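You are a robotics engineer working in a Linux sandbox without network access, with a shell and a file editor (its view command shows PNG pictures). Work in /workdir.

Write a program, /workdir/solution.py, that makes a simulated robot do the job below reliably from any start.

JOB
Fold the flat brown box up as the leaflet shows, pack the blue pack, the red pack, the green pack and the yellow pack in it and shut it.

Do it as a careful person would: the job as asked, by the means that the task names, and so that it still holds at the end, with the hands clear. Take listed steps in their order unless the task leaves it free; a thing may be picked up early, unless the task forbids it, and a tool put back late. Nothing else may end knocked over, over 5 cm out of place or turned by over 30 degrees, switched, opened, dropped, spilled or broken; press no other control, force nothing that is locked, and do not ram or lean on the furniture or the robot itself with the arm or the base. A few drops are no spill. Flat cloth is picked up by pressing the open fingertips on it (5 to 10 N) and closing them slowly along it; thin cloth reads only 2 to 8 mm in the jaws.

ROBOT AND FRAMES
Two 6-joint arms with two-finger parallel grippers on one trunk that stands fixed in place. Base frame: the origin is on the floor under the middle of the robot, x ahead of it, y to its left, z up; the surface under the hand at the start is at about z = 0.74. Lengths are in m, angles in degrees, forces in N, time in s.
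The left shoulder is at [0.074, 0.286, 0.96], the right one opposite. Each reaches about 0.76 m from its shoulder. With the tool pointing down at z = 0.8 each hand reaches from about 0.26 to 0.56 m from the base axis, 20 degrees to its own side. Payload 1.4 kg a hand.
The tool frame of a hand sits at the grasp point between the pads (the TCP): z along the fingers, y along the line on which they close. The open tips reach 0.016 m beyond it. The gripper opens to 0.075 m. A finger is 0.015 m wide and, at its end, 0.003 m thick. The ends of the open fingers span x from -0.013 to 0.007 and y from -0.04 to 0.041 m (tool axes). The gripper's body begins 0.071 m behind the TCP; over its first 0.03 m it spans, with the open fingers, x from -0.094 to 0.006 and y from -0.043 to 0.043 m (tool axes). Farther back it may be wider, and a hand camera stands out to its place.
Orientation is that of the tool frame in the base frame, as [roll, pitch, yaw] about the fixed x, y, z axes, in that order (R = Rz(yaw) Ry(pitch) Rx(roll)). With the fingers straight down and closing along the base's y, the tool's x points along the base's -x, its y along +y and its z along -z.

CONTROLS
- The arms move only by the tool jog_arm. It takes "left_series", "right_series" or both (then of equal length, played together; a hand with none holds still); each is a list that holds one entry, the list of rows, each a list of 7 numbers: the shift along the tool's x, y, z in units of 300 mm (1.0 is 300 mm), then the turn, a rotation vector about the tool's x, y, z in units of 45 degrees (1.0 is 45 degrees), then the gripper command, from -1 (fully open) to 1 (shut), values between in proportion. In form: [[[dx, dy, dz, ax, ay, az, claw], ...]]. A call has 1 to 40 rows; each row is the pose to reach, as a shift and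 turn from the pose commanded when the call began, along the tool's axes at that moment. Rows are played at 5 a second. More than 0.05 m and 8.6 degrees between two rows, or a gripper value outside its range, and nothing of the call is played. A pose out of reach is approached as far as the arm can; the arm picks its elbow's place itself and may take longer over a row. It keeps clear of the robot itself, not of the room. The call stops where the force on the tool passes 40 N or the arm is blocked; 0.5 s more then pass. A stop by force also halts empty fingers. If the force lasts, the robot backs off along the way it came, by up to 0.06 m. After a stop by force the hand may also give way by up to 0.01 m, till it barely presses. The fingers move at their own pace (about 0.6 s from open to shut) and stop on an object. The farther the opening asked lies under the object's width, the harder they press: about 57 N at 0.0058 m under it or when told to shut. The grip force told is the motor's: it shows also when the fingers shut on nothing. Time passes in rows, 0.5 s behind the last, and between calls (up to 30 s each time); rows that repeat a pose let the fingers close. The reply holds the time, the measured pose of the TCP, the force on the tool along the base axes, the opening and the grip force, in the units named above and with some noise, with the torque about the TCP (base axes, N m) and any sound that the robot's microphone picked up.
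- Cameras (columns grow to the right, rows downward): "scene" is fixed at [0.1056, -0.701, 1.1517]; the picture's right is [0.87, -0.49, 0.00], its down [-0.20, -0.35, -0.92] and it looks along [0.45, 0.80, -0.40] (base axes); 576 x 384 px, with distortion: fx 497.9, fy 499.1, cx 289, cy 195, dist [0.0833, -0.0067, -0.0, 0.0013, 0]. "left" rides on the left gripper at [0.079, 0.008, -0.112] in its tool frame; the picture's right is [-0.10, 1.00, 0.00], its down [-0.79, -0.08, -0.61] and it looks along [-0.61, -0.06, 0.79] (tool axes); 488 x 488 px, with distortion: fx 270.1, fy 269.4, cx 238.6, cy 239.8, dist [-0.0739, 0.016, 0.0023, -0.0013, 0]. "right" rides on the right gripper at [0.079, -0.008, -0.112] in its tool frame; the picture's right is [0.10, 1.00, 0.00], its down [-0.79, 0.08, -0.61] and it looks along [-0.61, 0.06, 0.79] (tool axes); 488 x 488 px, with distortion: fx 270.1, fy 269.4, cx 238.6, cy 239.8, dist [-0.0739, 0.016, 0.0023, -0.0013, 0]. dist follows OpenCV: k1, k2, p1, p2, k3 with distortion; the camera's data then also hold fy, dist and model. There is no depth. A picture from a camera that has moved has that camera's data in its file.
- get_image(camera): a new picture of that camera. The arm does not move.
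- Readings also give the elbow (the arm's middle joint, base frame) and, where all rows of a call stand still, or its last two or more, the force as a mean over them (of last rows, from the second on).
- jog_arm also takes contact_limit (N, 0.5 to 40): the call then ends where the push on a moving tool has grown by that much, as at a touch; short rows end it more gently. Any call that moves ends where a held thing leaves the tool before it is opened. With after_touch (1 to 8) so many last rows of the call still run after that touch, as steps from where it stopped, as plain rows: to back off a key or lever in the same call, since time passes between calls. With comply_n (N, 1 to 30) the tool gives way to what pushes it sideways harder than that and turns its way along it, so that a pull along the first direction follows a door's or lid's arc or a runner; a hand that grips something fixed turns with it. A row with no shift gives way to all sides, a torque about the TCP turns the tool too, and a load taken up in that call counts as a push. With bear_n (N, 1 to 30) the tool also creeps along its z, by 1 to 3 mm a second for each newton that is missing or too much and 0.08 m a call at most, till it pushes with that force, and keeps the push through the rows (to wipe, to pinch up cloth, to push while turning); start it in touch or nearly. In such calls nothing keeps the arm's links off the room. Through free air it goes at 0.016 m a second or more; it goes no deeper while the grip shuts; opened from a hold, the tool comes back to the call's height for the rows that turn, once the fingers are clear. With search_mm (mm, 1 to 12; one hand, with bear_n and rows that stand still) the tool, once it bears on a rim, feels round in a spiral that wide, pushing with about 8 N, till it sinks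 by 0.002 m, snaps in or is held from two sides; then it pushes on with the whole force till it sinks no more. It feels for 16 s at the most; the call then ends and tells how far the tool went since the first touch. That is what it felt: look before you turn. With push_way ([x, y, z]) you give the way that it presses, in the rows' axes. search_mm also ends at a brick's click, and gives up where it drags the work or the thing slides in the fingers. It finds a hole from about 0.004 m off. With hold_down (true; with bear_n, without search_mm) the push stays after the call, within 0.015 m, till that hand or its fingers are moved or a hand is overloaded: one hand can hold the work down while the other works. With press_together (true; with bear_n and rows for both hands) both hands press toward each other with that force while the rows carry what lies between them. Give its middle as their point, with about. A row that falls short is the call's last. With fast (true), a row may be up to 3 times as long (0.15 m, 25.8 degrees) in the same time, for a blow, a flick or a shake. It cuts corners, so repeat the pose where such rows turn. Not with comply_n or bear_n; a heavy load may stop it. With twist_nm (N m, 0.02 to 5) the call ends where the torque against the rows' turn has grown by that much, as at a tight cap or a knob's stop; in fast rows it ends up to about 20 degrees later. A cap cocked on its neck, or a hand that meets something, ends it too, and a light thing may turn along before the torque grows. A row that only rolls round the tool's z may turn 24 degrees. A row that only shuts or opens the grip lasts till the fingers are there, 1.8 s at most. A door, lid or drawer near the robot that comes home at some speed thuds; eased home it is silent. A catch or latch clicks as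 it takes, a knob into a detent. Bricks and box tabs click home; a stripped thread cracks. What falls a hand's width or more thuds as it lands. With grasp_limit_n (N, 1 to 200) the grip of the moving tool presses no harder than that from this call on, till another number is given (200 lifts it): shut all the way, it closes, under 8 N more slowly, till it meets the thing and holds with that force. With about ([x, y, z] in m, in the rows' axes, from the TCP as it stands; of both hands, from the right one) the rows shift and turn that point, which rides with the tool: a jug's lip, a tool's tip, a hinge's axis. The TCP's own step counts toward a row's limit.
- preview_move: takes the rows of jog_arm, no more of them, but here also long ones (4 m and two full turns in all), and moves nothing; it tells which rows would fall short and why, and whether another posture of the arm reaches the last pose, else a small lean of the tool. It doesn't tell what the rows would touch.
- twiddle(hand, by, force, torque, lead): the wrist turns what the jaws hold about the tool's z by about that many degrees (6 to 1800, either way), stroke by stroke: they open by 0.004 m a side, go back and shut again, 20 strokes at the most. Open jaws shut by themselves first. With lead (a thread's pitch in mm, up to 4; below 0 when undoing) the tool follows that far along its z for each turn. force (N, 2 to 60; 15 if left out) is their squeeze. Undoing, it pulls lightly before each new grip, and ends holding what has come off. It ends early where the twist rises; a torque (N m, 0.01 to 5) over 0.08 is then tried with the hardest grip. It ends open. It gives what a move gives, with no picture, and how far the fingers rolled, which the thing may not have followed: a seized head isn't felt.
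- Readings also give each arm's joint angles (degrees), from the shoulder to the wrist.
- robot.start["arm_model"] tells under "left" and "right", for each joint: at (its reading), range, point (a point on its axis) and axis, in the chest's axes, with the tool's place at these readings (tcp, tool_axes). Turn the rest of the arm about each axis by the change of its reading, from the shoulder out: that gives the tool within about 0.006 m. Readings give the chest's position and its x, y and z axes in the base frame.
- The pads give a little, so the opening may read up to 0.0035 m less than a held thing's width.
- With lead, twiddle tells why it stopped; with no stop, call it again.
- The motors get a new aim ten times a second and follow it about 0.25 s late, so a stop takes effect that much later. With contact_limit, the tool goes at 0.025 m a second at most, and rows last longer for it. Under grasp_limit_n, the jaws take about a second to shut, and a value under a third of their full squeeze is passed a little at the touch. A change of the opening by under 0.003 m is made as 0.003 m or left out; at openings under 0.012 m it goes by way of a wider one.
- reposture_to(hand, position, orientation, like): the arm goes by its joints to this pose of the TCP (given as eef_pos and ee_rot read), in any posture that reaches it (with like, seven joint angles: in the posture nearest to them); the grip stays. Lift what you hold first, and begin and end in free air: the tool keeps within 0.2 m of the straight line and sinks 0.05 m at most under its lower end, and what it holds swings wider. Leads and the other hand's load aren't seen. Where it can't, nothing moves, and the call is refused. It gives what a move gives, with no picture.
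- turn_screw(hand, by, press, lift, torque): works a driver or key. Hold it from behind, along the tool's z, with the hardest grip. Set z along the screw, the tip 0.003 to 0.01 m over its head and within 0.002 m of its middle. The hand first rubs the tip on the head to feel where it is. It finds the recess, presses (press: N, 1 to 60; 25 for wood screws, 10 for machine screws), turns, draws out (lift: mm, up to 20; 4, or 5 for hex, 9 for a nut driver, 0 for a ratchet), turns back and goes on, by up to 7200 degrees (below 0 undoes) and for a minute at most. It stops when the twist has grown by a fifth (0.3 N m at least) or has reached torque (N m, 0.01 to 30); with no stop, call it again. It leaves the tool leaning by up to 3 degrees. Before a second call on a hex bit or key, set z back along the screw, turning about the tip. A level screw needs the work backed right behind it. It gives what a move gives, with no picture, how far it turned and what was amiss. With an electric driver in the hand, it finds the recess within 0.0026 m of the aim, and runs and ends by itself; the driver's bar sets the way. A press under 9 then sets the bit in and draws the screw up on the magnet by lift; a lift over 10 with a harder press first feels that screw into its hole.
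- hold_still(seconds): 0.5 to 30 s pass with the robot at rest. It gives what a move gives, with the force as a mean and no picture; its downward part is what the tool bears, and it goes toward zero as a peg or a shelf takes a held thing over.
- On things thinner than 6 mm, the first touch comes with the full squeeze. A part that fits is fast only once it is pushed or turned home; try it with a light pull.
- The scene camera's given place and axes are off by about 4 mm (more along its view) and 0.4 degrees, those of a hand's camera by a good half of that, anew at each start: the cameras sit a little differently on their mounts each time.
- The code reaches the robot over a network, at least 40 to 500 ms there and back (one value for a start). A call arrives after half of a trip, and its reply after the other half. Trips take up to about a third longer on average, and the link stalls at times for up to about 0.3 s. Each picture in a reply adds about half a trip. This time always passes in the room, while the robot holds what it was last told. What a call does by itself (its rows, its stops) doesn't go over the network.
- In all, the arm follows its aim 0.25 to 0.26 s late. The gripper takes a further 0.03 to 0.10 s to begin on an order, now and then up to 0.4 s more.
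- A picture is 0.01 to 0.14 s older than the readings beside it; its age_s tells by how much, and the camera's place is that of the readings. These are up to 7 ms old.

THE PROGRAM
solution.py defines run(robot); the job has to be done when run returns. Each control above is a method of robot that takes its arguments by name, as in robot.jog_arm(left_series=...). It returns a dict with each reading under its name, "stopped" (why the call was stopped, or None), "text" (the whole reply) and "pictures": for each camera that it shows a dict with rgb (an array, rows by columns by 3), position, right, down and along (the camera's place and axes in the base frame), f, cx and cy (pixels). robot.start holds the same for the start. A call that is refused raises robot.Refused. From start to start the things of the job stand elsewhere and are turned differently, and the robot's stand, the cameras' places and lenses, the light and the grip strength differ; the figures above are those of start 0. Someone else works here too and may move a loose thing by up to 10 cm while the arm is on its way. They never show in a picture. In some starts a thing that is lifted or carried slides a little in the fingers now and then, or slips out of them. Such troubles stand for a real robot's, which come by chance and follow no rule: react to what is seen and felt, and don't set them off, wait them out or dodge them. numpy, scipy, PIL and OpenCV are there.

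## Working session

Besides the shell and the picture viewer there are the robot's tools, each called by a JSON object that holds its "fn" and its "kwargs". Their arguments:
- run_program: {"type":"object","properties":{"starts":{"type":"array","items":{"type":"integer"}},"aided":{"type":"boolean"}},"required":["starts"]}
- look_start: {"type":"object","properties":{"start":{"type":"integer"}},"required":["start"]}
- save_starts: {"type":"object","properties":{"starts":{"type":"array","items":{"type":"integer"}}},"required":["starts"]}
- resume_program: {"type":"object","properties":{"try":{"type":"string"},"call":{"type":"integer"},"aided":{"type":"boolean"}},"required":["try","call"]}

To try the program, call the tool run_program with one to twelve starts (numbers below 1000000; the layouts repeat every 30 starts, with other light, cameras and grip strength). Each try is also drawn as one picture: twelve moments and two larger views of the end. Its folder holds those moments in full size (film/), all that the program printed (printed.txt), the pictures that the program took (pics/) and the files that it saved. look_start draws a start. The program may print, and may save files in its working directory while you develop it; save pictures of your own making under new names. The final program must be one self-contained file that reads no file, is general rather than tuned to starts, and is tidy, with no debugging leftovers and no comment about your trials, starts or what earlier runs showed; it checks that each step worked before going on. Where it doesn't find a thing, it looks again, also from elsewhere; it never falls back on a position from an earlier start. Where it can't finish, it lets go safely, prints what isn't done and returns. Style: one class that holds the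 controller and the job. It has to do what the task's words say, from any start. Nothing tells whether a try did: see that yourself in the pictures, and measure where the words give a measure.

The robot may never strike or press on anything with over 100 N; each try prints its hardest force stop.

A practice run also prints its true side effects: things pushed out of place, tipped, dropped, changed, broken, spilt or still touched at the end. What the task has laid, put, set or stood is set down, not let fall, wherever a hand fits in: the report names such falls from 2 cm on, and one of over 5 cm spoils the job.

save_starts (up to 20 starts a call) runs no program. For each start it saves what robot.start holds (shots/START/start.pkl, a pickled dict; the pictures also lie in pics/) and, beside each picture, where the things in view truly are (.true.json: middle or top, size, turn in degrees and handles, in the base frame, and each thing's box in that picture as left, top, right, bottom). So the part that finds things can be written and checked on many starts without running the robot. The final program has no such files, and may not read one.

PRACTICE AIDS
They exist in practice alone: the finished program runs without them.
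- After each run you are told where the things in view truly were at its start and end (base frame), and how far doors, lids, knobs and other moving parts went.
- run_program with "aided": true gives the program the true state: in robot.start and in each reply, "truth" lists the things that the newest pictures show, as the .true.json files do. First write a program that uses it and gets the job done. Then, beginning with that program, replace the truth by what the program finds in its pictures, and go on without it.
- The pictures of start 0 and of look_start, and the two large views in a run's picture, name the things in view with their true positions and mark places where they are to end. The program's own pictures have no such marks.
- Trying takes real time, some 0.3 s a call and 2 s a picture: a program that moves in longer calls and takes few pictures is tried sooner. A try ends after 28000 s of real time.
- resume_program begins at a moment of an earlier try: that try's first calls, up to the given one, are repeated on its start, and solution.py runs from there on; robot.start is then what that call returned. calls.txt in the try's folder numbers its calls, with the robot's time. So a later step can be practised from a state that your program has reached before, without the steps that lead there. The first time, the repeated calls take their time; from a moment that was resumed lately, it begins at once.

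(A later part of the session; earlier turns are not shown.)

```bash
cd /workdir; ./s 091 'TROUBLE|Interrupted|Not done' 200 60; wc -l dev/core.py
```

```text
## runs/091_start32
 TROUBLE 88 a move was cut short: stopped in row 2 (left hand): the force on the tool passed its limit at 40 N (the readings are from after the stop); the commanded pose is now the measured one
 TROUBLE 306 a move was cut short: stopped in row 1 (left hand): the arm was blocked; the commanded pose is now the measured one
 TROUBLE 456 the red pack is not where it was put
## runs/091_start34
 TROUBLE 466 the red pack is not where it was put
## runs/091_start35
 TROUBLE 273 a move was cut short: stopped in row 25 (left hand): the arm was blocked (hand on something outside); the commanded pose is now the measured one
 TROUBLE 424 the red pack is not where it was put
## runs/091_start45
 TROUBLE 112 a move was cut short: stopped in row 4 (left hand): the force on the tool passed its limit at 40 N (the readings are from after the stop); the commanded pose is now the measured one
 TROUBLE 127 a move was cut short: out of reach
 TROUBLE 133 a move was cut short: out of reach
 TROUBLE 139 a move was cut short: out of reach
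 TROUBLE 145 a move was cut short: out of reach
 TROUBLE 151 a move was cut short: out of reach
 TROUBLE 157 a move was cut short: out of reach
 TROUBLE 162 a move was cut short: out of reach
 TROUBLE 168 a move was cut short: out of reach
Interrupted, as the box does not slide into place.
 TROUBLE 179 a move was cut short: out of reach
 TROUBLE 184 a move was cut short: out of reach
 TROUBLE 189 a move was cut short: out of reach
 TROUBLE 194 a move was cut short: out of reach
 TROUBLE 200 a move was cut short: out of reach
 TROUBLE 206 a move was cut short: out of reach
 TROUBLE 212 a move was cut short: out of reach
 TROUBLE 218 a move was cut short: out of reach
Interrupted, as the box does not slide into place.
Not done: fold the ears in, clear the table, lock the front wall, fold the wings and the flap, raise the back wall, pack the blue pack, pack the red pack, pack the green pack, pack the yellow pack, sh
## runs/091_start46
 TROUBLE 301 a move was cut short: stopped in row 25 (left hand): the arm was blocked (hand on something outside); the commanded pose is now the measured one
 TROUBLE 426 the blue pack was missed
 TROUBLE 466 the red pack is not where it was put
## runs/091_start50
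 TROUBLE 35 a move was cut short: stopped in row 14 (left hand): the force on the tool passed its limit at 40 N (the readings are from after the stop); the commanded pose is now the measured one
 TROUBLE 42 a move was cut short: stopped in row 14 (left hand): the force on the tool passed its limit at 40 N (the readings are from after the stop); the commanded pose is now the measured one
 TROUBLE 54 a move was cut short: stopped in row 5 (left hand): the force on the tool passed its limit at 58 N (the readings are from after the stop); the commanded pose is now the measured one
 TROUBLE 104 a move was cut short: stopped in row 25 (left hand): the force on the tool passed its limit at 40 N (the readings are from after the stop); the commanded pose is now the measured one
 TROUBLE 419 the blue pack is not where it was
 TROUBLE 423 the blue pack is not where it was
 TROUBLE 427 the blue pack is not where it was
 TROUBLE 431 the blue pack is not where it was
 TROUBLE 435 the blue pack is not where it was
 TROUBLE 439 the blue pack is not where it was
 TROUBLE 443 the blue pack is not where it was
 TROUBLE 447 the blue pack is not where it was
 TROUBLE 451 the blue pack is not where it was
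Interrupted, as the blue pack is not in the box.
 TROUBLE 459 the blue pack is not where it was
 TROUBLE 463 the blue pack is not where it was
 TROUBLE 467 the blue pack is not where it was
 TROUBLE 471 the blue pack is not where it was
 TROUBLE 475 the blue pack is not where it was
 TROUBLE 479 the blue pack is not where it was
 TROUBLE 483 the blue pack is not where it was
 TROUBLE 487 the blue pack is not where it was
 TROUBLE 491 the blue pack is not where it was
Interrupted, as the blue pack is not in the box.
Not done: pack the blue pack, pack the red pack, pack the green pack, pack the yellow pack, shut the lid.
## runs/091_start55
 TROUBLE 404 the red pack is not where it was put
## runs/091_start57
 TROUBLE 52 a move was cut short: stopped in row 7 (left hand): the force on the tool passed its limit at 44 N (the readings are from after the stop); the commanded pose is now the measured one
 TROUBLE 55 the left hand does not reach the left side
 TROUBLE 57 the left hand does not reach the left side
 TROUBLE 59 the left hand does not reach the left side
 TROUBLE 61 the left hand does not reach the left side
 TROUBLE 63 the left hand does not reach the left side
Interrupted, as the left side does not stay up.
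 TROUBLE 71 the left hand does not reach the left side
 TROUBLE 73 the left hand does not reach the left side
 TROUBLE 75 the left hand does not reach the left side
 TROUBLE 77 the left hand does not reach the left side
 TROUBLE 79 the left hand does not reach the left side
 TROUBLE 81 the left hand does not reach the left side
 TROUBLE 83 the left hand does not reach the left side
 TROUBLE 85 the left hand does not reach the left side
 TROUBLE 87 the left hand does not reach the left side
Interrupted, as the left side does not stay up.
Not done: fold the sides up, fold the ears in, clear the table, lock the front wall, fold the wings and the flap, raise the back wall, pack the blue pack, pack the red pack, pack the green pack, pack 
## runs/091_start58
 TROUBLE 419 the red pack is not where it was put
## runs/091_start59
1670 dev/core.py
```

```bash
cd /workdir; cat s t cn mk2; ls runs/091_start45 | head -30
```

```text
#!/bin/bash
# short summary of the last N runs
cd /workdir; for d in $(ls -d runs/${1:-$(ls runs | tail -1 | cut -c1-3)}*); do echo "## $d"; grep -E "${2:-DONE|TROUBLE|Stopped|call }" $d/out.txt | grep -vE "^ +call [0-9]+ None \['stops so far[^,]*(,[^']*)?'\]$" | sed -e "s/'stops so far[^']*'//" -e 's/  */ /g' | cut -c1-${3:-150} | head -${4:-60}; tail -4 $d/printed.txt | cut -c1-200; done
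#!/bin/bash
# t RUN_startS from-regex [lines] [width] [drop]
sed -e "s/, 'stops so far[^']*'//;s/'stops so far[^']*'//" -e 's/  */ /g' -e 's/\[ /[/g' -e 's/ (the readings are from after the stop)//;s/; the commanded pose is now the measured one//' -e 's/ rot \[[^]]*\]//' /workdir/runs/$1/out.txt | grep -vE "^ call [0-9]+ (None \[\]$|stopped)" | sed -n "/$2/,\$p" | grep -vE "${5:-^NOTHING}" | head -${3:-40} | cut -c1-${4:-150}
#!/usr/bin/env python3
# cn RUN_startS mark -> call number incl. previews
import sys,re
L=[l for l in open('/workdir/runs/%s/calls.txt'%sys.argv[1]) if re.match(r'\s*\d+',l)]
n=0
for l in L:
    if 'preview' not in l: n+=1
    if n==int(sys.argv[2]): print(l[:100]); break
#!/bin/bash
# mk2 begin until spy extra : dev solution.py that resumes from whichever mark matches
cat > /workdir/solution.py <<EOT
import sys; sys.path.insert(0,'/workdir/dev')
from devkit import *
def run(robot):
    out(); b=auto(robot)
    b.spy='$3'; b.begin='$1' or None; b.until='$2' or None
    $4
    b.work(); b.angles('left','scene')
EOT
calls.txt
film
film.png
mark_020.pkl
mark_030.pkl
mark_039.pkl
mark_047.pkl
mark_056.pkl
mark_074.pkl
mark_082.pkl
mark_090.pkl
mark_098.pkl
mark_107.pkl
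mark_115.pkl
mark_125.pkl
mark_130.pkl
mark_136.pkl
mark_142.pkl
mark_148.pkl
mark_154.pkl
mark_160.pkl
mark_165.pkl
mark_171.pkl
mark_182.pkl
mark_187.pkl
mark_192.pkl
mark_197.pkl
mark_203.pkl
mark_209.pkl
mark_215.pkl
```

```bash
cd /workdir; ./t 091_start57 '' 70 170
```

```text
sed: -e expression #1, char 0: no previous regular expression
```

```bash
cd /workdir; grep -n "    def \|^[A-Z_]* *=\|^class \|^def " dev/core.py | awk -F: '{printf "%s:%s; ", $1, $2}' | sed -e 's/    def //g' -e 's/(self[^;]*;/;/g' | fold -w 4000
```

```text
13:HANDS = ('left', 'right'); 14:TABLE = 0.74; 15:CARD = 0.003; 19:JOINTS = [0, 1, 3, 4, 5, 6]; 20:STIFFNESS = np.array([80, 80, 80, 10, 10, 10.]); 21:LAG = np.radians([.3, 1.1, .95, .7, .72, .65]); 22:PLAY = np.radians([.17, .07, .07, .06, .07, .09]); 23:TIP = 0.016; 24:WIDE = 0.075; 27:def mirrored(half); 33:PANELS = {; 54:TABS = [[(a, -170.3), (b, -170.3), (b, -167), (a, -167)] for a, b in ((37, 70), (-70, -37))]; 55:FLAPS = list(PANELS)[1; 56:SIDES = ('left side', 'right side'); 57:WINGS = ('left lid wing', 'right lid wing'); 58:BACK_EARS = ('left back ear', 'right back ear'); 59:FRONT_EARS = ('left front ear', 'right front ear'); 63:CREASES = {'lid flap'; 70:FIRST_SWEEP = (41, 108), ((115, 115, 2), (97, 116, 8), (82, 114, 14), (69, 105, 14), (60, 90, 14)); 71:SECOND_SWEEP = ((29, 62), (26, 74), (26, 86)), (; 76:CURL = ((-22, 68, 26, .05, 1), (-28, 59, 24, .05, .5), (-29, 49, 20, .046, 0), (-27, 39, 15, .038, -1),; 80:PACKS = {'blue'; 84:CORNERS = np.array(list(product((-.5, .5), (-.5, .5), (0, 1)))); 85:PACK_RIM = np.array(list(product(np.linspace(-.5, .5, 7), (-.5, 0, .5), (0,)))); 88:MOUNT = {'scene'; 89:OFFSET = {'left'; 90:SHIFT = {'left'; 91:BOX = slice(36, 39); 92:FOLD = {name; 93:SIZE = 39 + len(FLAPS); 96:class Trouble(Exception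); 100:def give_up(reason); 104:def sin(degrees); 108:def cos(degrees); 112:def unit(v); 116:def rotation(vector); 120:def turn(axis, degrees); 124:def rotation_vector(matrix); 128:def tool_axes(along, across); 135:def project(picture, eye, points); 147:def sample(image, pixels, outside=0.); 151:def rim_points(outline, spacing=.005); 162:def hand_shape(opening); 170:RIMS = [(name, *rim_points(panel[3])) for name, panel in PANELS.items()]; 172:FINE_RIMS = {name; 175:class BoxPacker; 176:__init__; 204:call; 216:chain; 228:solve; 241:read_joints; 247:pose; 254:posture; 270:reach; 279:opening; 282:force; 287:plan; 301:move; 314:lead; 318:play; 349:row; 355:send; 380:allowed; 388:grasp_point; 392:await_fingers; 399:grip; 403:settle; 413:swing; 428:withdraw; 438:stand_back; 447:attempt; 459:frames; 472:at; 477:way; 480:fold; 486:view; 512:eye; 525:outline; 535:edges; 572:twists; 582:seek_edge; 596:fit; 631:overlap; 636:flutes; 646:measure_ear; 657:measure; 688:search; 716:sight_fingertips; 718:    expected(state); 744:look; 759:park; 763:survey; 777:calibrate; 791:refine; 801:straddle; 815:site; 830:land; 841:pinch; 858:flatten; 881:crease; 907:sweep; 916:    waypoint(point, lift=0., load=0.); 939:first_sweeps; 944:    moved(point, part); 952:fold_ear; 970:square; 979:stance; 989:slide; 1011:bring; 1029:bring_for; 1035:pin; 1044:roll; 1046:    waypoint(out, up, tilt, width, push=0., press=0., opening=None); 1096:assume; 1100:press_home; 1134:lock_front; 1175:on_lid; 1182:lift_back; 1184:    waypoint(wall, push=0., opening=None, lift=0); 1201:raise_back; 1228:facing; 1233:brace; 1239:strays; 1244:nudge; 1254:behind_lid; 1261:lid_angle; 1266:push_over; 1291:close_lid; 1293:    tuck(y, z, force=0.); 1296:    press(angle, force, drag=0.); 1338:sight; 1340:    misses(guess, size);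 1370:crowding; 1381:grasps; 1402:reaches; 1407:route; 1437:make_room; 1442:find_pack; 1457:carry; 1492:drag; 1513:clear_table; 1527:lies_inside; 1535:stow; 1550:shut; 1576:lift; 1580:find_lid; 1602:find_table_edge; 1612:find_box; 1625:fold_sides; 1632:fold_ears; 1637:fold_wings; 1643:fold_lid_flaps; 1647:manage; 1658:work; 
```

```bash
cd /workdir; ./t 091_start57 '.' 60 170; sed -n 799,1034p dev/core.py
```

```text
===== find the box
MARK 20 DONE find the box t 35.3
===== fold the sides up
top 26 l tip [-116.9 0.6 7.1] err [-18.9 0.6 -10.1] F [-3. 2. 25.] w 41.4 N 14.8
 27 true 0.513 0.248 -11 LS 38
 30 true 0.516 0.247 -11 LS 20
 est [0.76 0.96] [0.519 0.251] -11 LFE 7
top 35 l tip [-106.4 2.4 5.3] err [-8.5 2.4 -12. ] F [-5. 2. 25.] w 38.8 N 15.0
 36 true 0.527 0.245 -12 LS 57
 39 true 0.528 0.244 -12 LS 32
 est [0.89 0.92] [0.529 0.248] -12 LS 32 LFE 6
top 44 l tip [-95.9 -2.9 -0.5] err [-4.8 -2.9 -18.6] F [-1. 1. 24.] w 2.8 N 16.7
 45 true 0.525 0.245 -12 LS 123
 48 true 0.546 0.244 -10 LS 72
 est [0.94 0.96] [0.546 0.248] -10 LS 73
half 51 l tip [-69. 3.2 4.1] err [0.6 3.2 -10.5] F [-12. 3. 28.] w 56.2 N 0.0
 TROUBLE 52 a move was cut short: stopped in row 7 (left hand): the force on the tool passed its limit at 44 N
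 55 true 0.583 0.239 -8 LS 76
 est [0.75 0.99] [0.583 0.242] -9 LS 78
 TROUBLE 55 the left hand does not reach the left side
 57 true 0.583 0.239 -8 LS 76
 est [0.75 0.99] [0.583 0.242] -9 LS 77
 TROUBLE 57 the left hand does not reach the left side
 59 true 0.583 0.239 -8 LS 76
 est [0.74 0.99] [0.583 0.242] -9 LS 77
 TROUBLE 59 the left hand does not reach the left side
 61 true 0.583 0.239 -8 LS 76
 est [0.74 0.99] [0.583 0.242] -9 LS 77
 TROUBLE 61 the left hand does not reach the left side
 63 true 0.583 0.239 -8 LS 76
 est [0.73 0.99] [0.583 0.242] -9 LS 77
 TROUBLE 63 the left hand does not reach the left side
 65 true 0.583 0.239 -8 LS 76
 est [0.73 0.99] [0.583 0.242] -9 LS 77
Interrupted, as the left side does not stay up.
 TROUBLE 71 the left hand does not reach the left side
 73 true 0.583 0.239 -8 LS 76
 est [0.96 0.97] [0.584 0.242] -8 LS 76
 TROUBLE 73 the left hand does not reach the left side
 75 true 0.583 0.239 -8 LS 76
 est [0.97 0.97] [0.584 0.242] -8 LS 76
 TROUBLE 75 the left hand does not reach the left side
 77 true 0.583 0.239 -8 LS 76
 est [0.97 0.97] [0.584 0.242] -8 LS 76
 TROUBLE 77 the left hand does not reach the left side
 79 true 0.583 0.239 -8 LS 76
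 est [0.97 0.97] [0.584 0.242] -8 LS 76
 TROUBLE 79 the left hand does not reach the left side
 81 true 0.583 0.239 -8 LS 76
 est [0.96 0.98] [0.584 0.242] -8 LS 76
 TROUBLE 81 the left hand does not reach the left side
 83 true 0.583 0.239 -8 LS 76
 est [0.97 0.97] [0.584 0.242] -8 LS 76
 TROUBLE 83 the left hand does not reach the left side
 85 true 0.583 0.239 -8 LS 76
 est [0.97 0.97] [0.584 0.242] -8 LS 76
 TROUBLE 85 the left hand does not reach the left side
 87 true 0.583 0.239 -8 LS 76
 est [0.97 0.97] [0.584 0.242] -8 LS 76
 TROUBLE 87 the left hand does not reach the left side
    # ---------------------------------------------------------------- creasing a flap that lies flat

    def straddle(self, site, inside, tilt, width=WIDE, lift=0., opening=None, press=0., share=1., pull=0.):
        """A waypoint for a hand that stands across a crease.

        Its inner fingertip is on the panel, inside from the crease, and bears the press (with
        share 1; both tips alike with 0). The outer tip is width away, raised by the tilt.
        """
        crease, outward, flip, lean = site
        across = cos(tilt) * outward + sin(tilt) * Z
        axes = turn(across, lean) @ tool_axes(sin(tilt) * outward - cos(tilt) * Z, flip * across)
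        inner = crease - inside * outward + Z * (CARD + lift + .005 * abs(sin(lean)))
        force = press * (.06 * X - Z) - pull * outward
        return (inner + across * width / 2, axes, width if opening is None else opening,
                np.r_[force, np.cross(-across * width / 2 * share, force)])

    def site(self, hand, name):
        """Where and how a hand can stand across a flap's crease, and how far it can tilt there."""
        way, (crease, _, places) = PANELS[name][1], CREASES[name]
        along = Y if way[0] else X
        for tilt in (36, 30, 24):
            for lean in (0, 10, -10, 20, -20):
                for place in places:
                    for flip in (1, -1):
                        spot = way * crease + along * place
                        site = self.at(*spot), self.way(way), flip, lean
                        ways = [self.straddle(site, .02, -3, lift=.06), self.straddle(site, .02, tilt)]
                        if all(self.posture(hand, *way[:2], margin=.12) is not None for way in ways):
                            return site, tilt
        raise Trouble('the %s hand does not reach the %s' % (hand, name))

    def land(self, hand, site, inside, height, press):
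        """Set the open hand down across a crease; gives the waypoints that end the way."""
        first = min(inside, .03)
        above, now = self.straddle(site, first, -3, lift=height), self.pose(hand)
        if hand in self.adrift or np.linalg.norm(above[0] - now[0]) > .05 or np.linalg.norm(above[1] - now[1]) > .6:
            self.swing(hand, *self.straddle(site, first, -3, lift=height + .01)[:3])
        self.move(**{hand: [self.straddle(site, first, -3, lift=lift) for lift in (height, height - .005, .022)] + [
            self.straddle(site, inside, -3, lift=lift) for lift in (.014, .01)]}, step=.012)
        return [self.straddle(site, inside, -3, lift=lift) for lift in (.006, .004, .002, 0)] + [
            self.straddle(site, inside, -3, press=press, share=0)]

    def pinch(self, hand, name, furthest=180, squeeze=16, press=29, pull=3):
        """Press the fingers on a flap's edge and on the panel inside it, and tilt the edge up."""
        site, most = self.site(hand, name)
        inside = .068 - CREASES[name][1] * cos(self.fold(name))
        least = (inside + CARD) * sin(furthest) / sin(furthest - most)
        ways = self.land(hand, site, inside, .065, press)
        ways += [self.straddle(site, inside, -3, .066, 0, max(least, .043), press, .5)] * 4
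        ways += [self.straddle(site, inside, tilt, .066 - tilt * .0003, 0, least, press, 1, min(pull, tilt / 2))
                 for tilt in np.linspace(3, most, 7)]
        self.move(**{hand: ways}, hold=2, degrees=7, grasp_limit_n=squeeze)
        self.await_fingers(hand)
        self.note(hand, 'top')
        ways = [self.straddle(site, inside, most, width, press=18)
                for width in np.linspace(self.opening(hand), WIDE, 5)[1:]]
        self.move(**{hand: ways + [self.straddle(site, inside, most / 2, press=10), self.straddle(site, inside, 5),
                                   self.straddle(site, inside, 0, lift=.06)]}, hold=1)

    def flatten(self, hand, name, press=27):
        """Fold a raised flap right over, so that it stays upright when let go."""
        site, _ = self.site(hand, name)
        length = CREASES[name][1]
        inside = min(.069 - length * cos(self.fold(name)), length + .008)
        half = inside + .004
        ways = self.land(hand, site, inside, .06, press)
        ways += [self.straddle(site, inside, 24, width, press=press, pull=3) for width in np.linspace(WIDE, half, 6)]
        self.move(**{hand: ways}, hold=1, grasp_limit_n=25)
        self.note(hand, 'half')
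        slip = -self.strays(hand) @ PANELS[name][1] / 1000
        last = inside - .026 + np.clip(slip - .003, 0, .022)
        ways = [self.straddle(site, inside, 24, width, press=press, pull=3) for width in np.linspace(half, last, 6)]
        self.move(**{hand: ways[1:]}, hold=2)
        self.note(hand, 'closed')
        for tilt in (16, 8) if 'side' in name else (16, 8, 2):
            self.move(**{hand: self.straddle(site, inside, tilt, last, press=press, share=.3, pull=4)},
                      hold=3)
            self.note(hand, 'flat')
        ways = [self.straddle(site, inside, 24, width, press=20) for width in np.linspace(last, WIDE, 5)]
        self.move(**{hand: ways + [self.straddle(site, inside, 10, press=10), self.straddle(site, inside, 0),
                                   self.straddle(site, inside, 0, lift=.06)]}, hold=1)

    def crease(self, hand, name, goal, furthest=180):
        """Fold a flap, no further than furthest, till it stays up at the goal angle when let go."""
        if self.fold(name) > goal:
            return
        flattened = 0
        self.bent |= {name} | {flap for flap in FLAPS if PANELS[flap][0] == name}
        if name == 'inner wall':
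            self.state[FOLD['wall top']] = np.radians(7)
        for _ in range(9):
            if self.at(0, 0)[0] < self.table_edge + .055:
                self.bring(self.flat_station, self.at(0, 0)[1])
            if furthest < 180:
                self.attempt(self.pinch, hand, name, furthest + 8 * flattened)
                flattened += self.fold(name) > goal * .6
            elif self.fold(name) < 48:
                self.attempt(self.pinch, hand, name)
            else:
                flattened += self.attempt(self.flatten, hand, name)
            self.survey(hand, [name])
            self.note(hand, 'measured')
            if flattened > 1 or self.fold(name) > goal and (flattened or furthest < 180):
                return
        raise Trouble('the %s does not stay up' % name)

    # ---------------------------------------------------------------- ears

    def sweep(self, hand, name, sweeps, shift, press=22):
        """Stand on the card with one fingertip and swing an ear round with the other.

        The hand makes the first of the sweeps that it reaches. It aims off by shift, which is
        brought up to date by how far it slips towards the robot.
        """
        end, outward = PANELS[name][1], PANELS[PANELS[name][0]][1]
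        sense = -np.cross(outward, end)[2]

        def waypoint(point, lift=0., load=0.):
            span = self.at(*(outward * point[0] + end * point[1] + Z * 4.2)) - stand
            width, across = min(np.linalg.norm(span), WIDE), unit(unit(span) + Z * .085)
            axes = turn(across * sense, point[2]) @ tool_axes(np.cross(across, np.cross(across, Z)), across * sense)
            return (stand + shift + across * width / 2 + Z * lift, axes, width,
                    np.r_[-load * Z, np.cross(-across * width / 2, -load * Z)])

        for anchor, path in sweeps:
            stand = self.at(*(outward * anchor[0] + end * anchor[1] + Z * 4.2))
            if all(self.posture(hand, *waypoint(point)[:2], margin=.05) is not None for point in path):
                break
        self.swing(hand, *waypoint(path[0], .065)[:3])
        self.move(**{hand: [waypoint(path[0], lift) for lift in (.06, .05, .04, .03, .02, .01)]})
        ways = [waypoint(path[0], lift) for lift in (.006, .003, 0)] + [waypoint(path[0], 0, press)]
        for a, b in zip(path, path[1:]):
            ways += [waypoint(point, 0, press) for point in np.linspace(a, b, 4)[1:]]
        self.move(**{hand: ways}, hold=10, grasp_limit_n=14)
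        self.note(hand, 'swept')
        slip = -self.strays(hand)[0] / 1000
        ways = [waypoint(point, 0, press) for point in path[:0:-1]]
        self.move(**{hand: ways + [waypoint(path[1]), waypoint(path[1], .06), (None, None, WIDE)]}, hold=2)
        shift[0] = np.clip(slip - .007, 0, .008)

    def first_sweeps(self, name):
        """Ways to begin on an ear: further out where its side leans out or it points outwards itself.

        For an ear that points outwards, a shorter sweep will do to begin with.
        """
        def moved(point, part):
            return np.r_[hinge + turn(Z, angle * part)[:2, :2] @ (point[:2] - hinge) + out * part, point[2:]]

        hinge, out = np.array([96.5, 70.7]), max(45 * cos(self.fold(PANELS[name][0])) - 6, 0) * np.array([1, .5])
        angle, (anchor, path) = min(self.fold(name) + 8, 0), FIRST_SWEEP
        path = list(map(moved, path, (1, .75, .55, .35, .3)))
        return [(moved(anchor, 1), path), (moved(anchor, 1), path[:4 if angle < -4 else None])]

    def fold_ear(self, hand, name, goal=72):
        side, end = PANELS[name][:2]
        outward, shift = PANELS[side][1], np.zeros(3)
        for _ in range(7):
            if self.fold(name) > goal:
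                return
            self.square(hand, side, 78 if self.fold(name) < 32 else 66)
            if self.fold(name) < 32:
                sweeps = self.first_sweeps(name)
            else:
                anchors, path = SECOND_SWEEP
                sweeps = [(anchor, path[int(self.fold(name) > 65):None if goal > 80 else 6]) for anchor in anchors]
            self.attempt(self.sweep, hand, name, sweeps, shift)
            self.survey(hand, [name], outward * 70 + end * 65 + Z * 40, .21)
            self.note(hand, 'measured')
        if self.fold(name) < goal - 8:
            raise Trouble('the %s does not stay folded in' % name)

    def square(self, hand, side, least=78):
        """Set a side upright again that leans out."""
        if self.fold(side) < least:
            self.attempt(self.slide, hand, side, np.zeros(3), 0)
            self.survey(hand, [side])
            self.note(hand, 'measured')

    # ---------------------------------------------------------------- moving the box on the table

    def stance(self, hand, places, along, across, leans=(0, 10, 20, 30)):
        """Tool axes near the wanted ones with which a hand reaches all the places."""
        away = unit((places[0] - self.arm[hand]['points'][0]) * [1, 1, 0])
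        for lean in leans:
            for way in across:
                axes = tool_axes(turn(np.cross(away, Z), lean) @ along, way)
                if all(self.posture(hand, place, axes, margin=.1) is not None for place in places):
                    return axes
        raise Trouble('the %s hand does not reach %s' % (hand, places[0].round(3)))

    def slide(self, hand, side, shift, angle):
        """Take the box by a side and slide it over the table, turning it about its middle."""
        centre, outward = self.at(0, 0), PANELS[side][1]
        spin = turn(Z, angle)
        for lean, flip in [(lean, flip) for lean in (0, 12, -12, 24, -24) for flip in (1, -1)]:
            grip = self.at(*(outward * 97.5 + Z * 20))
            axes = turn(self.way(X), lean) @ tool_axes(-Z, flip * self.way(X))
            end = centre + shift + spin @ (grip - centre)
            ways = [(grip + Z * .05, axes), (grip, axes), (end - Y * shift[1] / 2, spin @ axes), (end, spin @ axes)]
            if all(self.posture(hand, *way, margin=.15) is not None for way in ways):
                break
        self.swing(hand, *ways[0], .06)
        self.move(**{hand: ways[1]}, step=.012)
        self.grip(hand, 30)
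        self.note(hand, 'gripped')
        if self.opening(hand) > .008 or self.pose(hand)[0][2] > grip[2] + .015:
            raise Trouble('the %s is not in the fingers' % side)
        self.move(**{hand: ways[2:]}, step=.015, degrees=4, hold=1)
        self.note(hand, 'slid')
        self.move(**{hand: [(None, None, .06), (None,), (end + Z * .07, None, WIDE)]})
        self.state[BOX] += shift[0], shift[1], np.radians(angle)

    def bring(self, x, y, slack=.02):
        """Slide the box square to the robot, to its place for the work that comes next.

        A long turn is made there, in strokes, and so that the lid passes on the robot's side.
        """
        for _ in range(8):
            shift = np.array([x, y, TABLE]) - self.at(0, 0)
            angle = 90 - (np.degrees(self.state[BOX][2]) + 90) % 360
            if abs(shift[0]) < .014 and abs(shift[1]) < slack and abs(angle) < 5:
                return
            if abs(angle) > 60:
                angle = 0 if np.linalg.norm(shift) > .05 else np.sign(angle) * 60
            side = max(self.bent & set(SIDES), key=lambda side: self.way(PANELS[side][1]) @ [-1, .3, 0])
            self.attempt(self.slide, 'left', side, shift, angle)
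            self.survey('left', [side])
            self.note('left', 'measured')
        raise Trouble('the box does not slide into place')

    def bring_for(self, name, margin, y, slack=.02):
        """Slide the box so that a far flap is within reach, and a near one has the table under it."""
        self.bring(max(self.flat_station, self.table_edge + margin * name.startswith('left')), y, slack)

    # ---------------------------------------------------------------- the front wall
```

```bash
cd /workdir; sed -n 1600,1670p dev/core.py; sed -n 55,95p dev/core.py; ./t 091_start45 '.' 75 170 'est '
```

```text
    # ---------------------------------------------------------------- the job

    def find_table_edge(self, view):
        """Find how near the table comes to the robot: the last line across which the picture turns darker."""
        xs, ys = np.mgrid[.16:.4:.004, -.35:.6:.01]
        pixels = project(view, self.eye(view), np.stack([xs, ys, np.full(xs.shape, TABLE)], -1))
        level = np.log(sample(view['bright'], pixels, np.nan) + 5)
        step = level[4:] - level[:-4]
        lines = xs[:-4, 0][(step > .15).sum(1) > .48 * np.maximum(np.isfinite(step).sum(1), 25)]
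        furthest = min(self.at(0, 0)[0] - .12, .35)
        self.table_edge = min(max(lines, default=furthest), furthest)

    def find_box(self):
        views = [self.view(camera, picture) for camera, picture in self.robot.start['pictures'].items()]
        self.state[BOX] = .47, .12, 0
        self.search(views, .25, range(0, 360, 4))
        self.park('left')
        self.calibrate('right')
        self.park('right')
        self.calibrate('left')
        self.find_table_edge(next(view for view in views if view['camera'] == 'scene'))
        free = max(self.at(x, y)[0] for _, _, _, outline in PANELS.values() for x, y in outline)
        self.flat_station = min(self.state[BOX][0], .43)
        self.station = np.clip(free - .115, self.flat_station, .43)

    def fold_sides(self):
        near, far = sorted(SIDES, key=lambda side: self.way(PANELS[side][1])[0])
        self.crease('left', near, 80)
        self.bring(self.flat_station, .3)
        self.calibrate('left')
        self.crease('left', far, 80)

    def fold_ears(self):
        for ear in BACK_EARS + FRONT_EARS:
            self.bring_for(ear, .11, .3)
            self.fold_ear('left', ear, 83 if ear in BACK_EARS else 72)

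    def fold_wings(self, goal=88):
        for wing in WINGS:
            if self.fold(wing) < goal:
                self.bring_for(wing, .135, .2, .04)
                self.crease('left', wing, 88)

    def fold_lid_flaps(self):
        self.fold_wings()
        self.crease('left', 'lid flap', 60, 130)

    def manage(self, step):
        """Do a step of the job; where it fails, stand back and look at the box anew. Tells whether it is done."""
        try:
            step()
            return True
        except Trouble as trouble:
            print('Interrupted, as %s.' % trouble)
            self.stand_back()
            self.attempt(self.survey, 'left', (), (0, 30))
            return False

    def work(self):
        steps = [('find the box', self.find_box), ('fold the sides up', self.fold_sides),
                 ('fold the ears in', self.fold_ears), ('clear the table', self.clear_table),
                 ('lock the front wall', self.lock_front), ('fold the wings and the flap', self.fold_lid_flaps),
                 ('raise the back wall', self.raise_back),
                 *[('pack the %s pack' % name, partial(self.stow, name)) for name in PACKS], ('shut the lid', self.shut)]
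        for i, (words, step) in enumerate(steps):
            if self.skip(words): continue
            if not any(self.manage(step) for _ in range(2)):
                print('Not done: %s.' % ', '.join(words for words, _ in steps[i:]))
                break
            self.mark('DONE ' + words)
        self.stand_back()
FLAPS = list(PANELS)[1:]
SIDES = ('left side', 'right side')
WINGS = ('left lid wing', 'right lid wing')
BACK_EARS = ('left back ear', 'right back ear')
FRONT_EARS = ('left front ear', 'right front ear')

# For flaps that are creased on the table: the crease's distance (mm), the flap's length (m), and
# places along the crease (mm).
CREASES = {'lid flap': (257, .0366, (0, -30, 30)), 'inner wall': (122.5, .045, (-22,))}
for _side in HANDS:
    CREASES[_side + ' side'] = 96.5, .0448, (0, -25, 25, -50, 50)
    CREASES[_side + ' lid wing'] = 92, .0368, (200, 185, 215)

# An ear's sweeps: where one fingertip may stand and the path of the other (mm outwards and
# endwards on the floor, and the degrees by which the hand leans back so that its tip leads).
FIRST_SWEEP = (41, 108), ((115, 115, 2), (97, 116, 8), (82, 114, 14), (69, 105, 14), (60, 90, 14))
SECOND_SWEEP = ((29, 62), (26, 74), (26, 86)), (
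    (84, 112, 8), (66, 99, 12), (58, 82, 14), (59, 66, 14), (65, 53, 14), (73, 45, 14), (84, 41, 14))

# The path of the fingertip that curls the inner wall in: mm outwards from the front crease and up,
# the hand's tilt, its opening and its push inwards.
CURL = ((-22, 68, 26, .05, 1), (-28, 59, 24, .05, .5), (-29, 49, 20, .046, 0), (-27, 39, 15, .038, -1),
        (-23, 31, 9, .029, -1), (-15, 24, 4, .02, -1))

# name: (size in m, range of hue in degrees, saturation at its rim and within, place in the box in mm)
PACKS = {'blue': ((.096, .031, .031), (205, 240), (.14, .25), (30, -21)),
         'red': ((.096, .028, .028), (-15, 17), (.16, .25), (30, 29)),
         'green': ((.042, .032, .020), (70, 175), (.065, .14), (-55, -21)),
         'yellow': ((.042, .032, .018), (38, 58), (.16, .44), (-55, 29))}
CORNERS = np.array(list(product((-.5, .5), (-.5, .5), (0, 1))))
PACK_RIM = np.array(list(product(np.linspace(-.5, .5, 7), (-.5, 0, .5), (0,))))

# What is estimated from the pictures, as places in one vector.
MOUNT = {'scene': slice(0, 6), 'left': slice(6, 12), 'right': slice(12, 18)}
OFFSET = {'left': slice(18, 24), 'right': slice(24, 30)}
SHIFT = {'left': slice(30, 33), 'right': slice(33, 36)}
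BOX = slice(36, 39)
FOLD = {name: 39 + i for i, name in enumerate(FLAPS)}
SIZE = 39 + len(FLAPS)


===== find the box
MARK 20 DONE find the box t 33.2
===== fold the sides up
top 26 l tip [-102.1 4.4 11.5] err [-6.4 4.4 -7.8] F [-5. -2. 25.] w 41.1 N 14.7
 27 true 0.426 0.195 30 LS 41
 30 true 0.426 0.195 30 LS 24
top 35 l tip [-87.5 2.3 5. ] err [5. 2.3 -14.3] F [-1. 0. 23.] w 2.7 N 17.2
 36 true 0.425 0.194 30 LS 128
 39 true 0.427 0.196 31 LS 71
half 41 l tip [-68.8 3.5 10.1] err [0.9 3.5 -4.5] F [-5. -2. 25.] w 54.7 N 0.1
closed 42 l tip [-63.4 4.4 4.7] err [-7.5 4.4 -3.7] F [-5. -1. 25.] w 28.2 N 5.8
flat 43 l tip [-63.5 4.1 5. ] err [-6.9 4.1 -1.7] F [-1. -1. 24.] w 28.1 N 5.2
flat 44 l tip [-63.9 3.4 6.7] err [-6.9 3.4 1.9] F [-1. -1. 27.] w 27.9 N 3.6
 47 true 0.428 0.196 31 LBE -6 LS 84 LFE -6
gripped 52 l tip [-98.4 2.8 18.8] err [0. 0. 0.] F [0. -1. 4.] w 2.4 N 32.1
slid 53 l tip [-41.5 144.6 19.5] err [0. 0. 0.] F [2. -1. 0.] w 2.4 N 32.2
 56 true 0.415 0.295 0 LBE -6 LS 84 LFE -6
top 70 l tip [64.6 -5.7 -7.6] err [-31. -5.7 -26.8] F [4. 0. 20.] w 0.0 N 18.2
 71 true 0.414 0.294 0 LBE -6 LS 84 LFE -6
 74 true 0.414 0.294 0 LBE -6 LS 84 LFE -6
top 78 l tip [63.3 -5.5 -6.7] err [-32.3 -5.5 -25.9] F [4. 0. 20.] w 0.0 N 0.1
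 79 true 0.411 0.294 0 LBE -6 RS 8 LS 84
 82 true 0.412 0.293 0 LBE -6 RS 8 LS 84 LFE -6
top 86 l tip [81. -9.3 2.8] err [-14.2 -9.3 -16.4] F [6. 0. 21.] w 41.0 N 15.5
 87 true 0.390 0.295 -2 RS 44 LS 84
 90 true 0.394 0.295 -2 LBE -6 RS 20 LS 84 LFE -6
top 94 l tip [75.6 -8.6 3. ] err [-17.5 -8.6 -16.3] F [7. 1. 20.] w 38.2 N 13.9
 95 true 0.367 0.296 -3 RS 60 LS 83
 98 true 0.372 0.295 -2 LBE -6 RS 32 LS 83 LFE -6
top 103 l tip [71.1 -6.2 2.4] err [-17.8 -6.2 -16.9] F [5. 0. 19.] w 2.9 N 18.1
 104 true 0.367 0.293 -2 LBE -6 RS 126 LS 83
 107 true 0.367 0.293 -2 LBE -6 RS 70 LS 83 LFE -6
half 109 l tip [61. -3.1 7.5] err [-8.7 -3.1 -7.1] F [5. 0. 22.] w 55.4 N 0.1
closed 110 l tip [52.3 -3.8 3.6] err [-6.3 -3.8 -6. ] F [7. 0. 17.] w 32.8 N 4.9
flat 111 l tip [53.3 -2.3 -1.9] err [-6. -2.3 -9.4] F [1. 0. 22.] w 32.6 N 4.4
 TROUBLE 112 a move was cut short: stopped in row 4 (left hand): the force on the tool passed its limit at 40 N
 115 true 0.336 0.298 -5 LBE -6 RS 81 LS 83 LFE -6
half 119 l tip [60.5 -5.1 8.2] err [-9.2 -5.1 -6.3] F [5. 1. 20.] w 55.1 N 0.0
closed 120 l tip [52. -5.7 4.1] err [-6.8 -5.7 -5.6] F [6. -0. 17.] w 34.3 N 5.2
flat 121 l tip [52.3 -4.2 -0.9] err [-7.3 -4.2 -8.5] F [1. -0. 23.] w 34.2 N 4.1
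flat 122 l tip [58.1 -3.9 -2.4] err [-1.9 -3.9 -7.7] F [1. -0. 23.] w 33.8 N 3.4
 125 true 0.328 0.299 -5 RBE -6 LBE -6 RS 84 LS 83 LFE -6 RFE -6
MARK 125 DONE fold the sides up t 234.2
===== fold the ears in
 call 127 None ["left hand out of reach, approached as far as the arm can: row 1 (row 1: the arm would meet the robot's body; short by 0.003 m and 0.0 degrees)"]
 TROUBLE 127 a move was cut short: out of reach
 130 true 0.328 0.299 -5 RBE -6 LBE -6 RS 84 LS 83 LFE -6 RFE -6
 call 133 None ["left hand out of reach, approached as far as the arm can: row 1 (row 1: the arm would meet the robot's body; short by 0.004 m and 1.0 degrees)"]
 TROUBLE 133 a move was cut short: out of reach
 136 true 0.328 0.299 -5 RBE -6 LBE -6 RS 84 LS 83 LFE -6 RFE -6
 call 139 None ["left hand out of reach, approached as far as the arm can: row 1 (row 1: the arm would meet the robot's body; short by 0.006 m and 1.0 degrees)"]
 TROUBLE 139 a move was cut short: out of reach
 142 true 0.328 0.299 -5 RBE -6 LBE -6 RS 84 LS 83 LFE -6 RFE -6
 call 145 None ["left hand out of reach, approached as far as the arm can: row 1 (row 1: the arm would meet the robot's body; short by 0.007 m and 1.0 degrees)"]
 TROUBLE 145 a move was cut short: out of reach
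 148 true 0.328 0.299 -5 RBE -6 LBE -6 RS 84 LS 83 LFE -6 RFE -6
 call 151 None ["left hand out of reach, approached as far as the arm can: row 1 (row 1: the arm would meet the robot's body; short by 0.005 m and 1.0 degrees)"]
 TROUBLE 151 a move was cut short: out of reach
 154 true 0.328 0.299 -5 RBE -6 LBE -6 RS 84 LS 83 LFE -6 RFE -6
 call 157 None ["left hand out of reach, approached as far as the arm can: row 1 (row 1: the arm would meet the robot's body; short by 0.005 m and 1.0 degrees)"]
 TROUBLE 157 a move was cut short: out of reach
 160 true 0.328 0.299 -5 RBE -6 LBE -6 RS 84 LS 83 LFE -6 RFE -6
 call 162 None ["left hand out of reach, approached as far as the arm can: row 3 (row 3: the arm would meet the robot's body; short by 0.003 m and 0.0 degrees)"]
 TROUBLE 162 a move was cut short: out of reach
 165 true 0.328 0.299 -5 RBE -6 LBE -6 RS 84 LS 83 LFE -6 RFE -6
 call 168 None ["left hand out of reach, approached as far as the arm can: row 1 (row 1: the arm would meet the robot's body; short by 0.006 m and 1.0 degrees)"]
 TROUBLE 168 a move was cut short: out of reach
 171 true 0.328 0.299 -5 RBE -6 LBE -6 RS 84 LS 83 LFE -6 RFE -6
Interrupted, as the box does not slide into place.
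 call 179 None ["left hand out of reach, approached as far as the arm can: row 1 (row 1: the arm would meet the robot's body; short by 0.007 m and 1.0 degrees)"]
 TROUBLE 179 a move was cut short: out of reach
 182 true 0.328 0.299 -5 RBE -6 LBE -6 RS 84 LS 83 LFE -6 RFE -6
 call 184 None ["left hand out of reach, approached as far as the arm can: row 3 (row 3: the arm would meet the robot's body; short by 0.004 m and 0.0 degrees)"]
 TROUBLE 184 a move was cut short: out of reach
 187 true 0.328 0.299 -5 RBE -6 LBE -6 RS 84 LS 83 LFE -6 RFE -6
```

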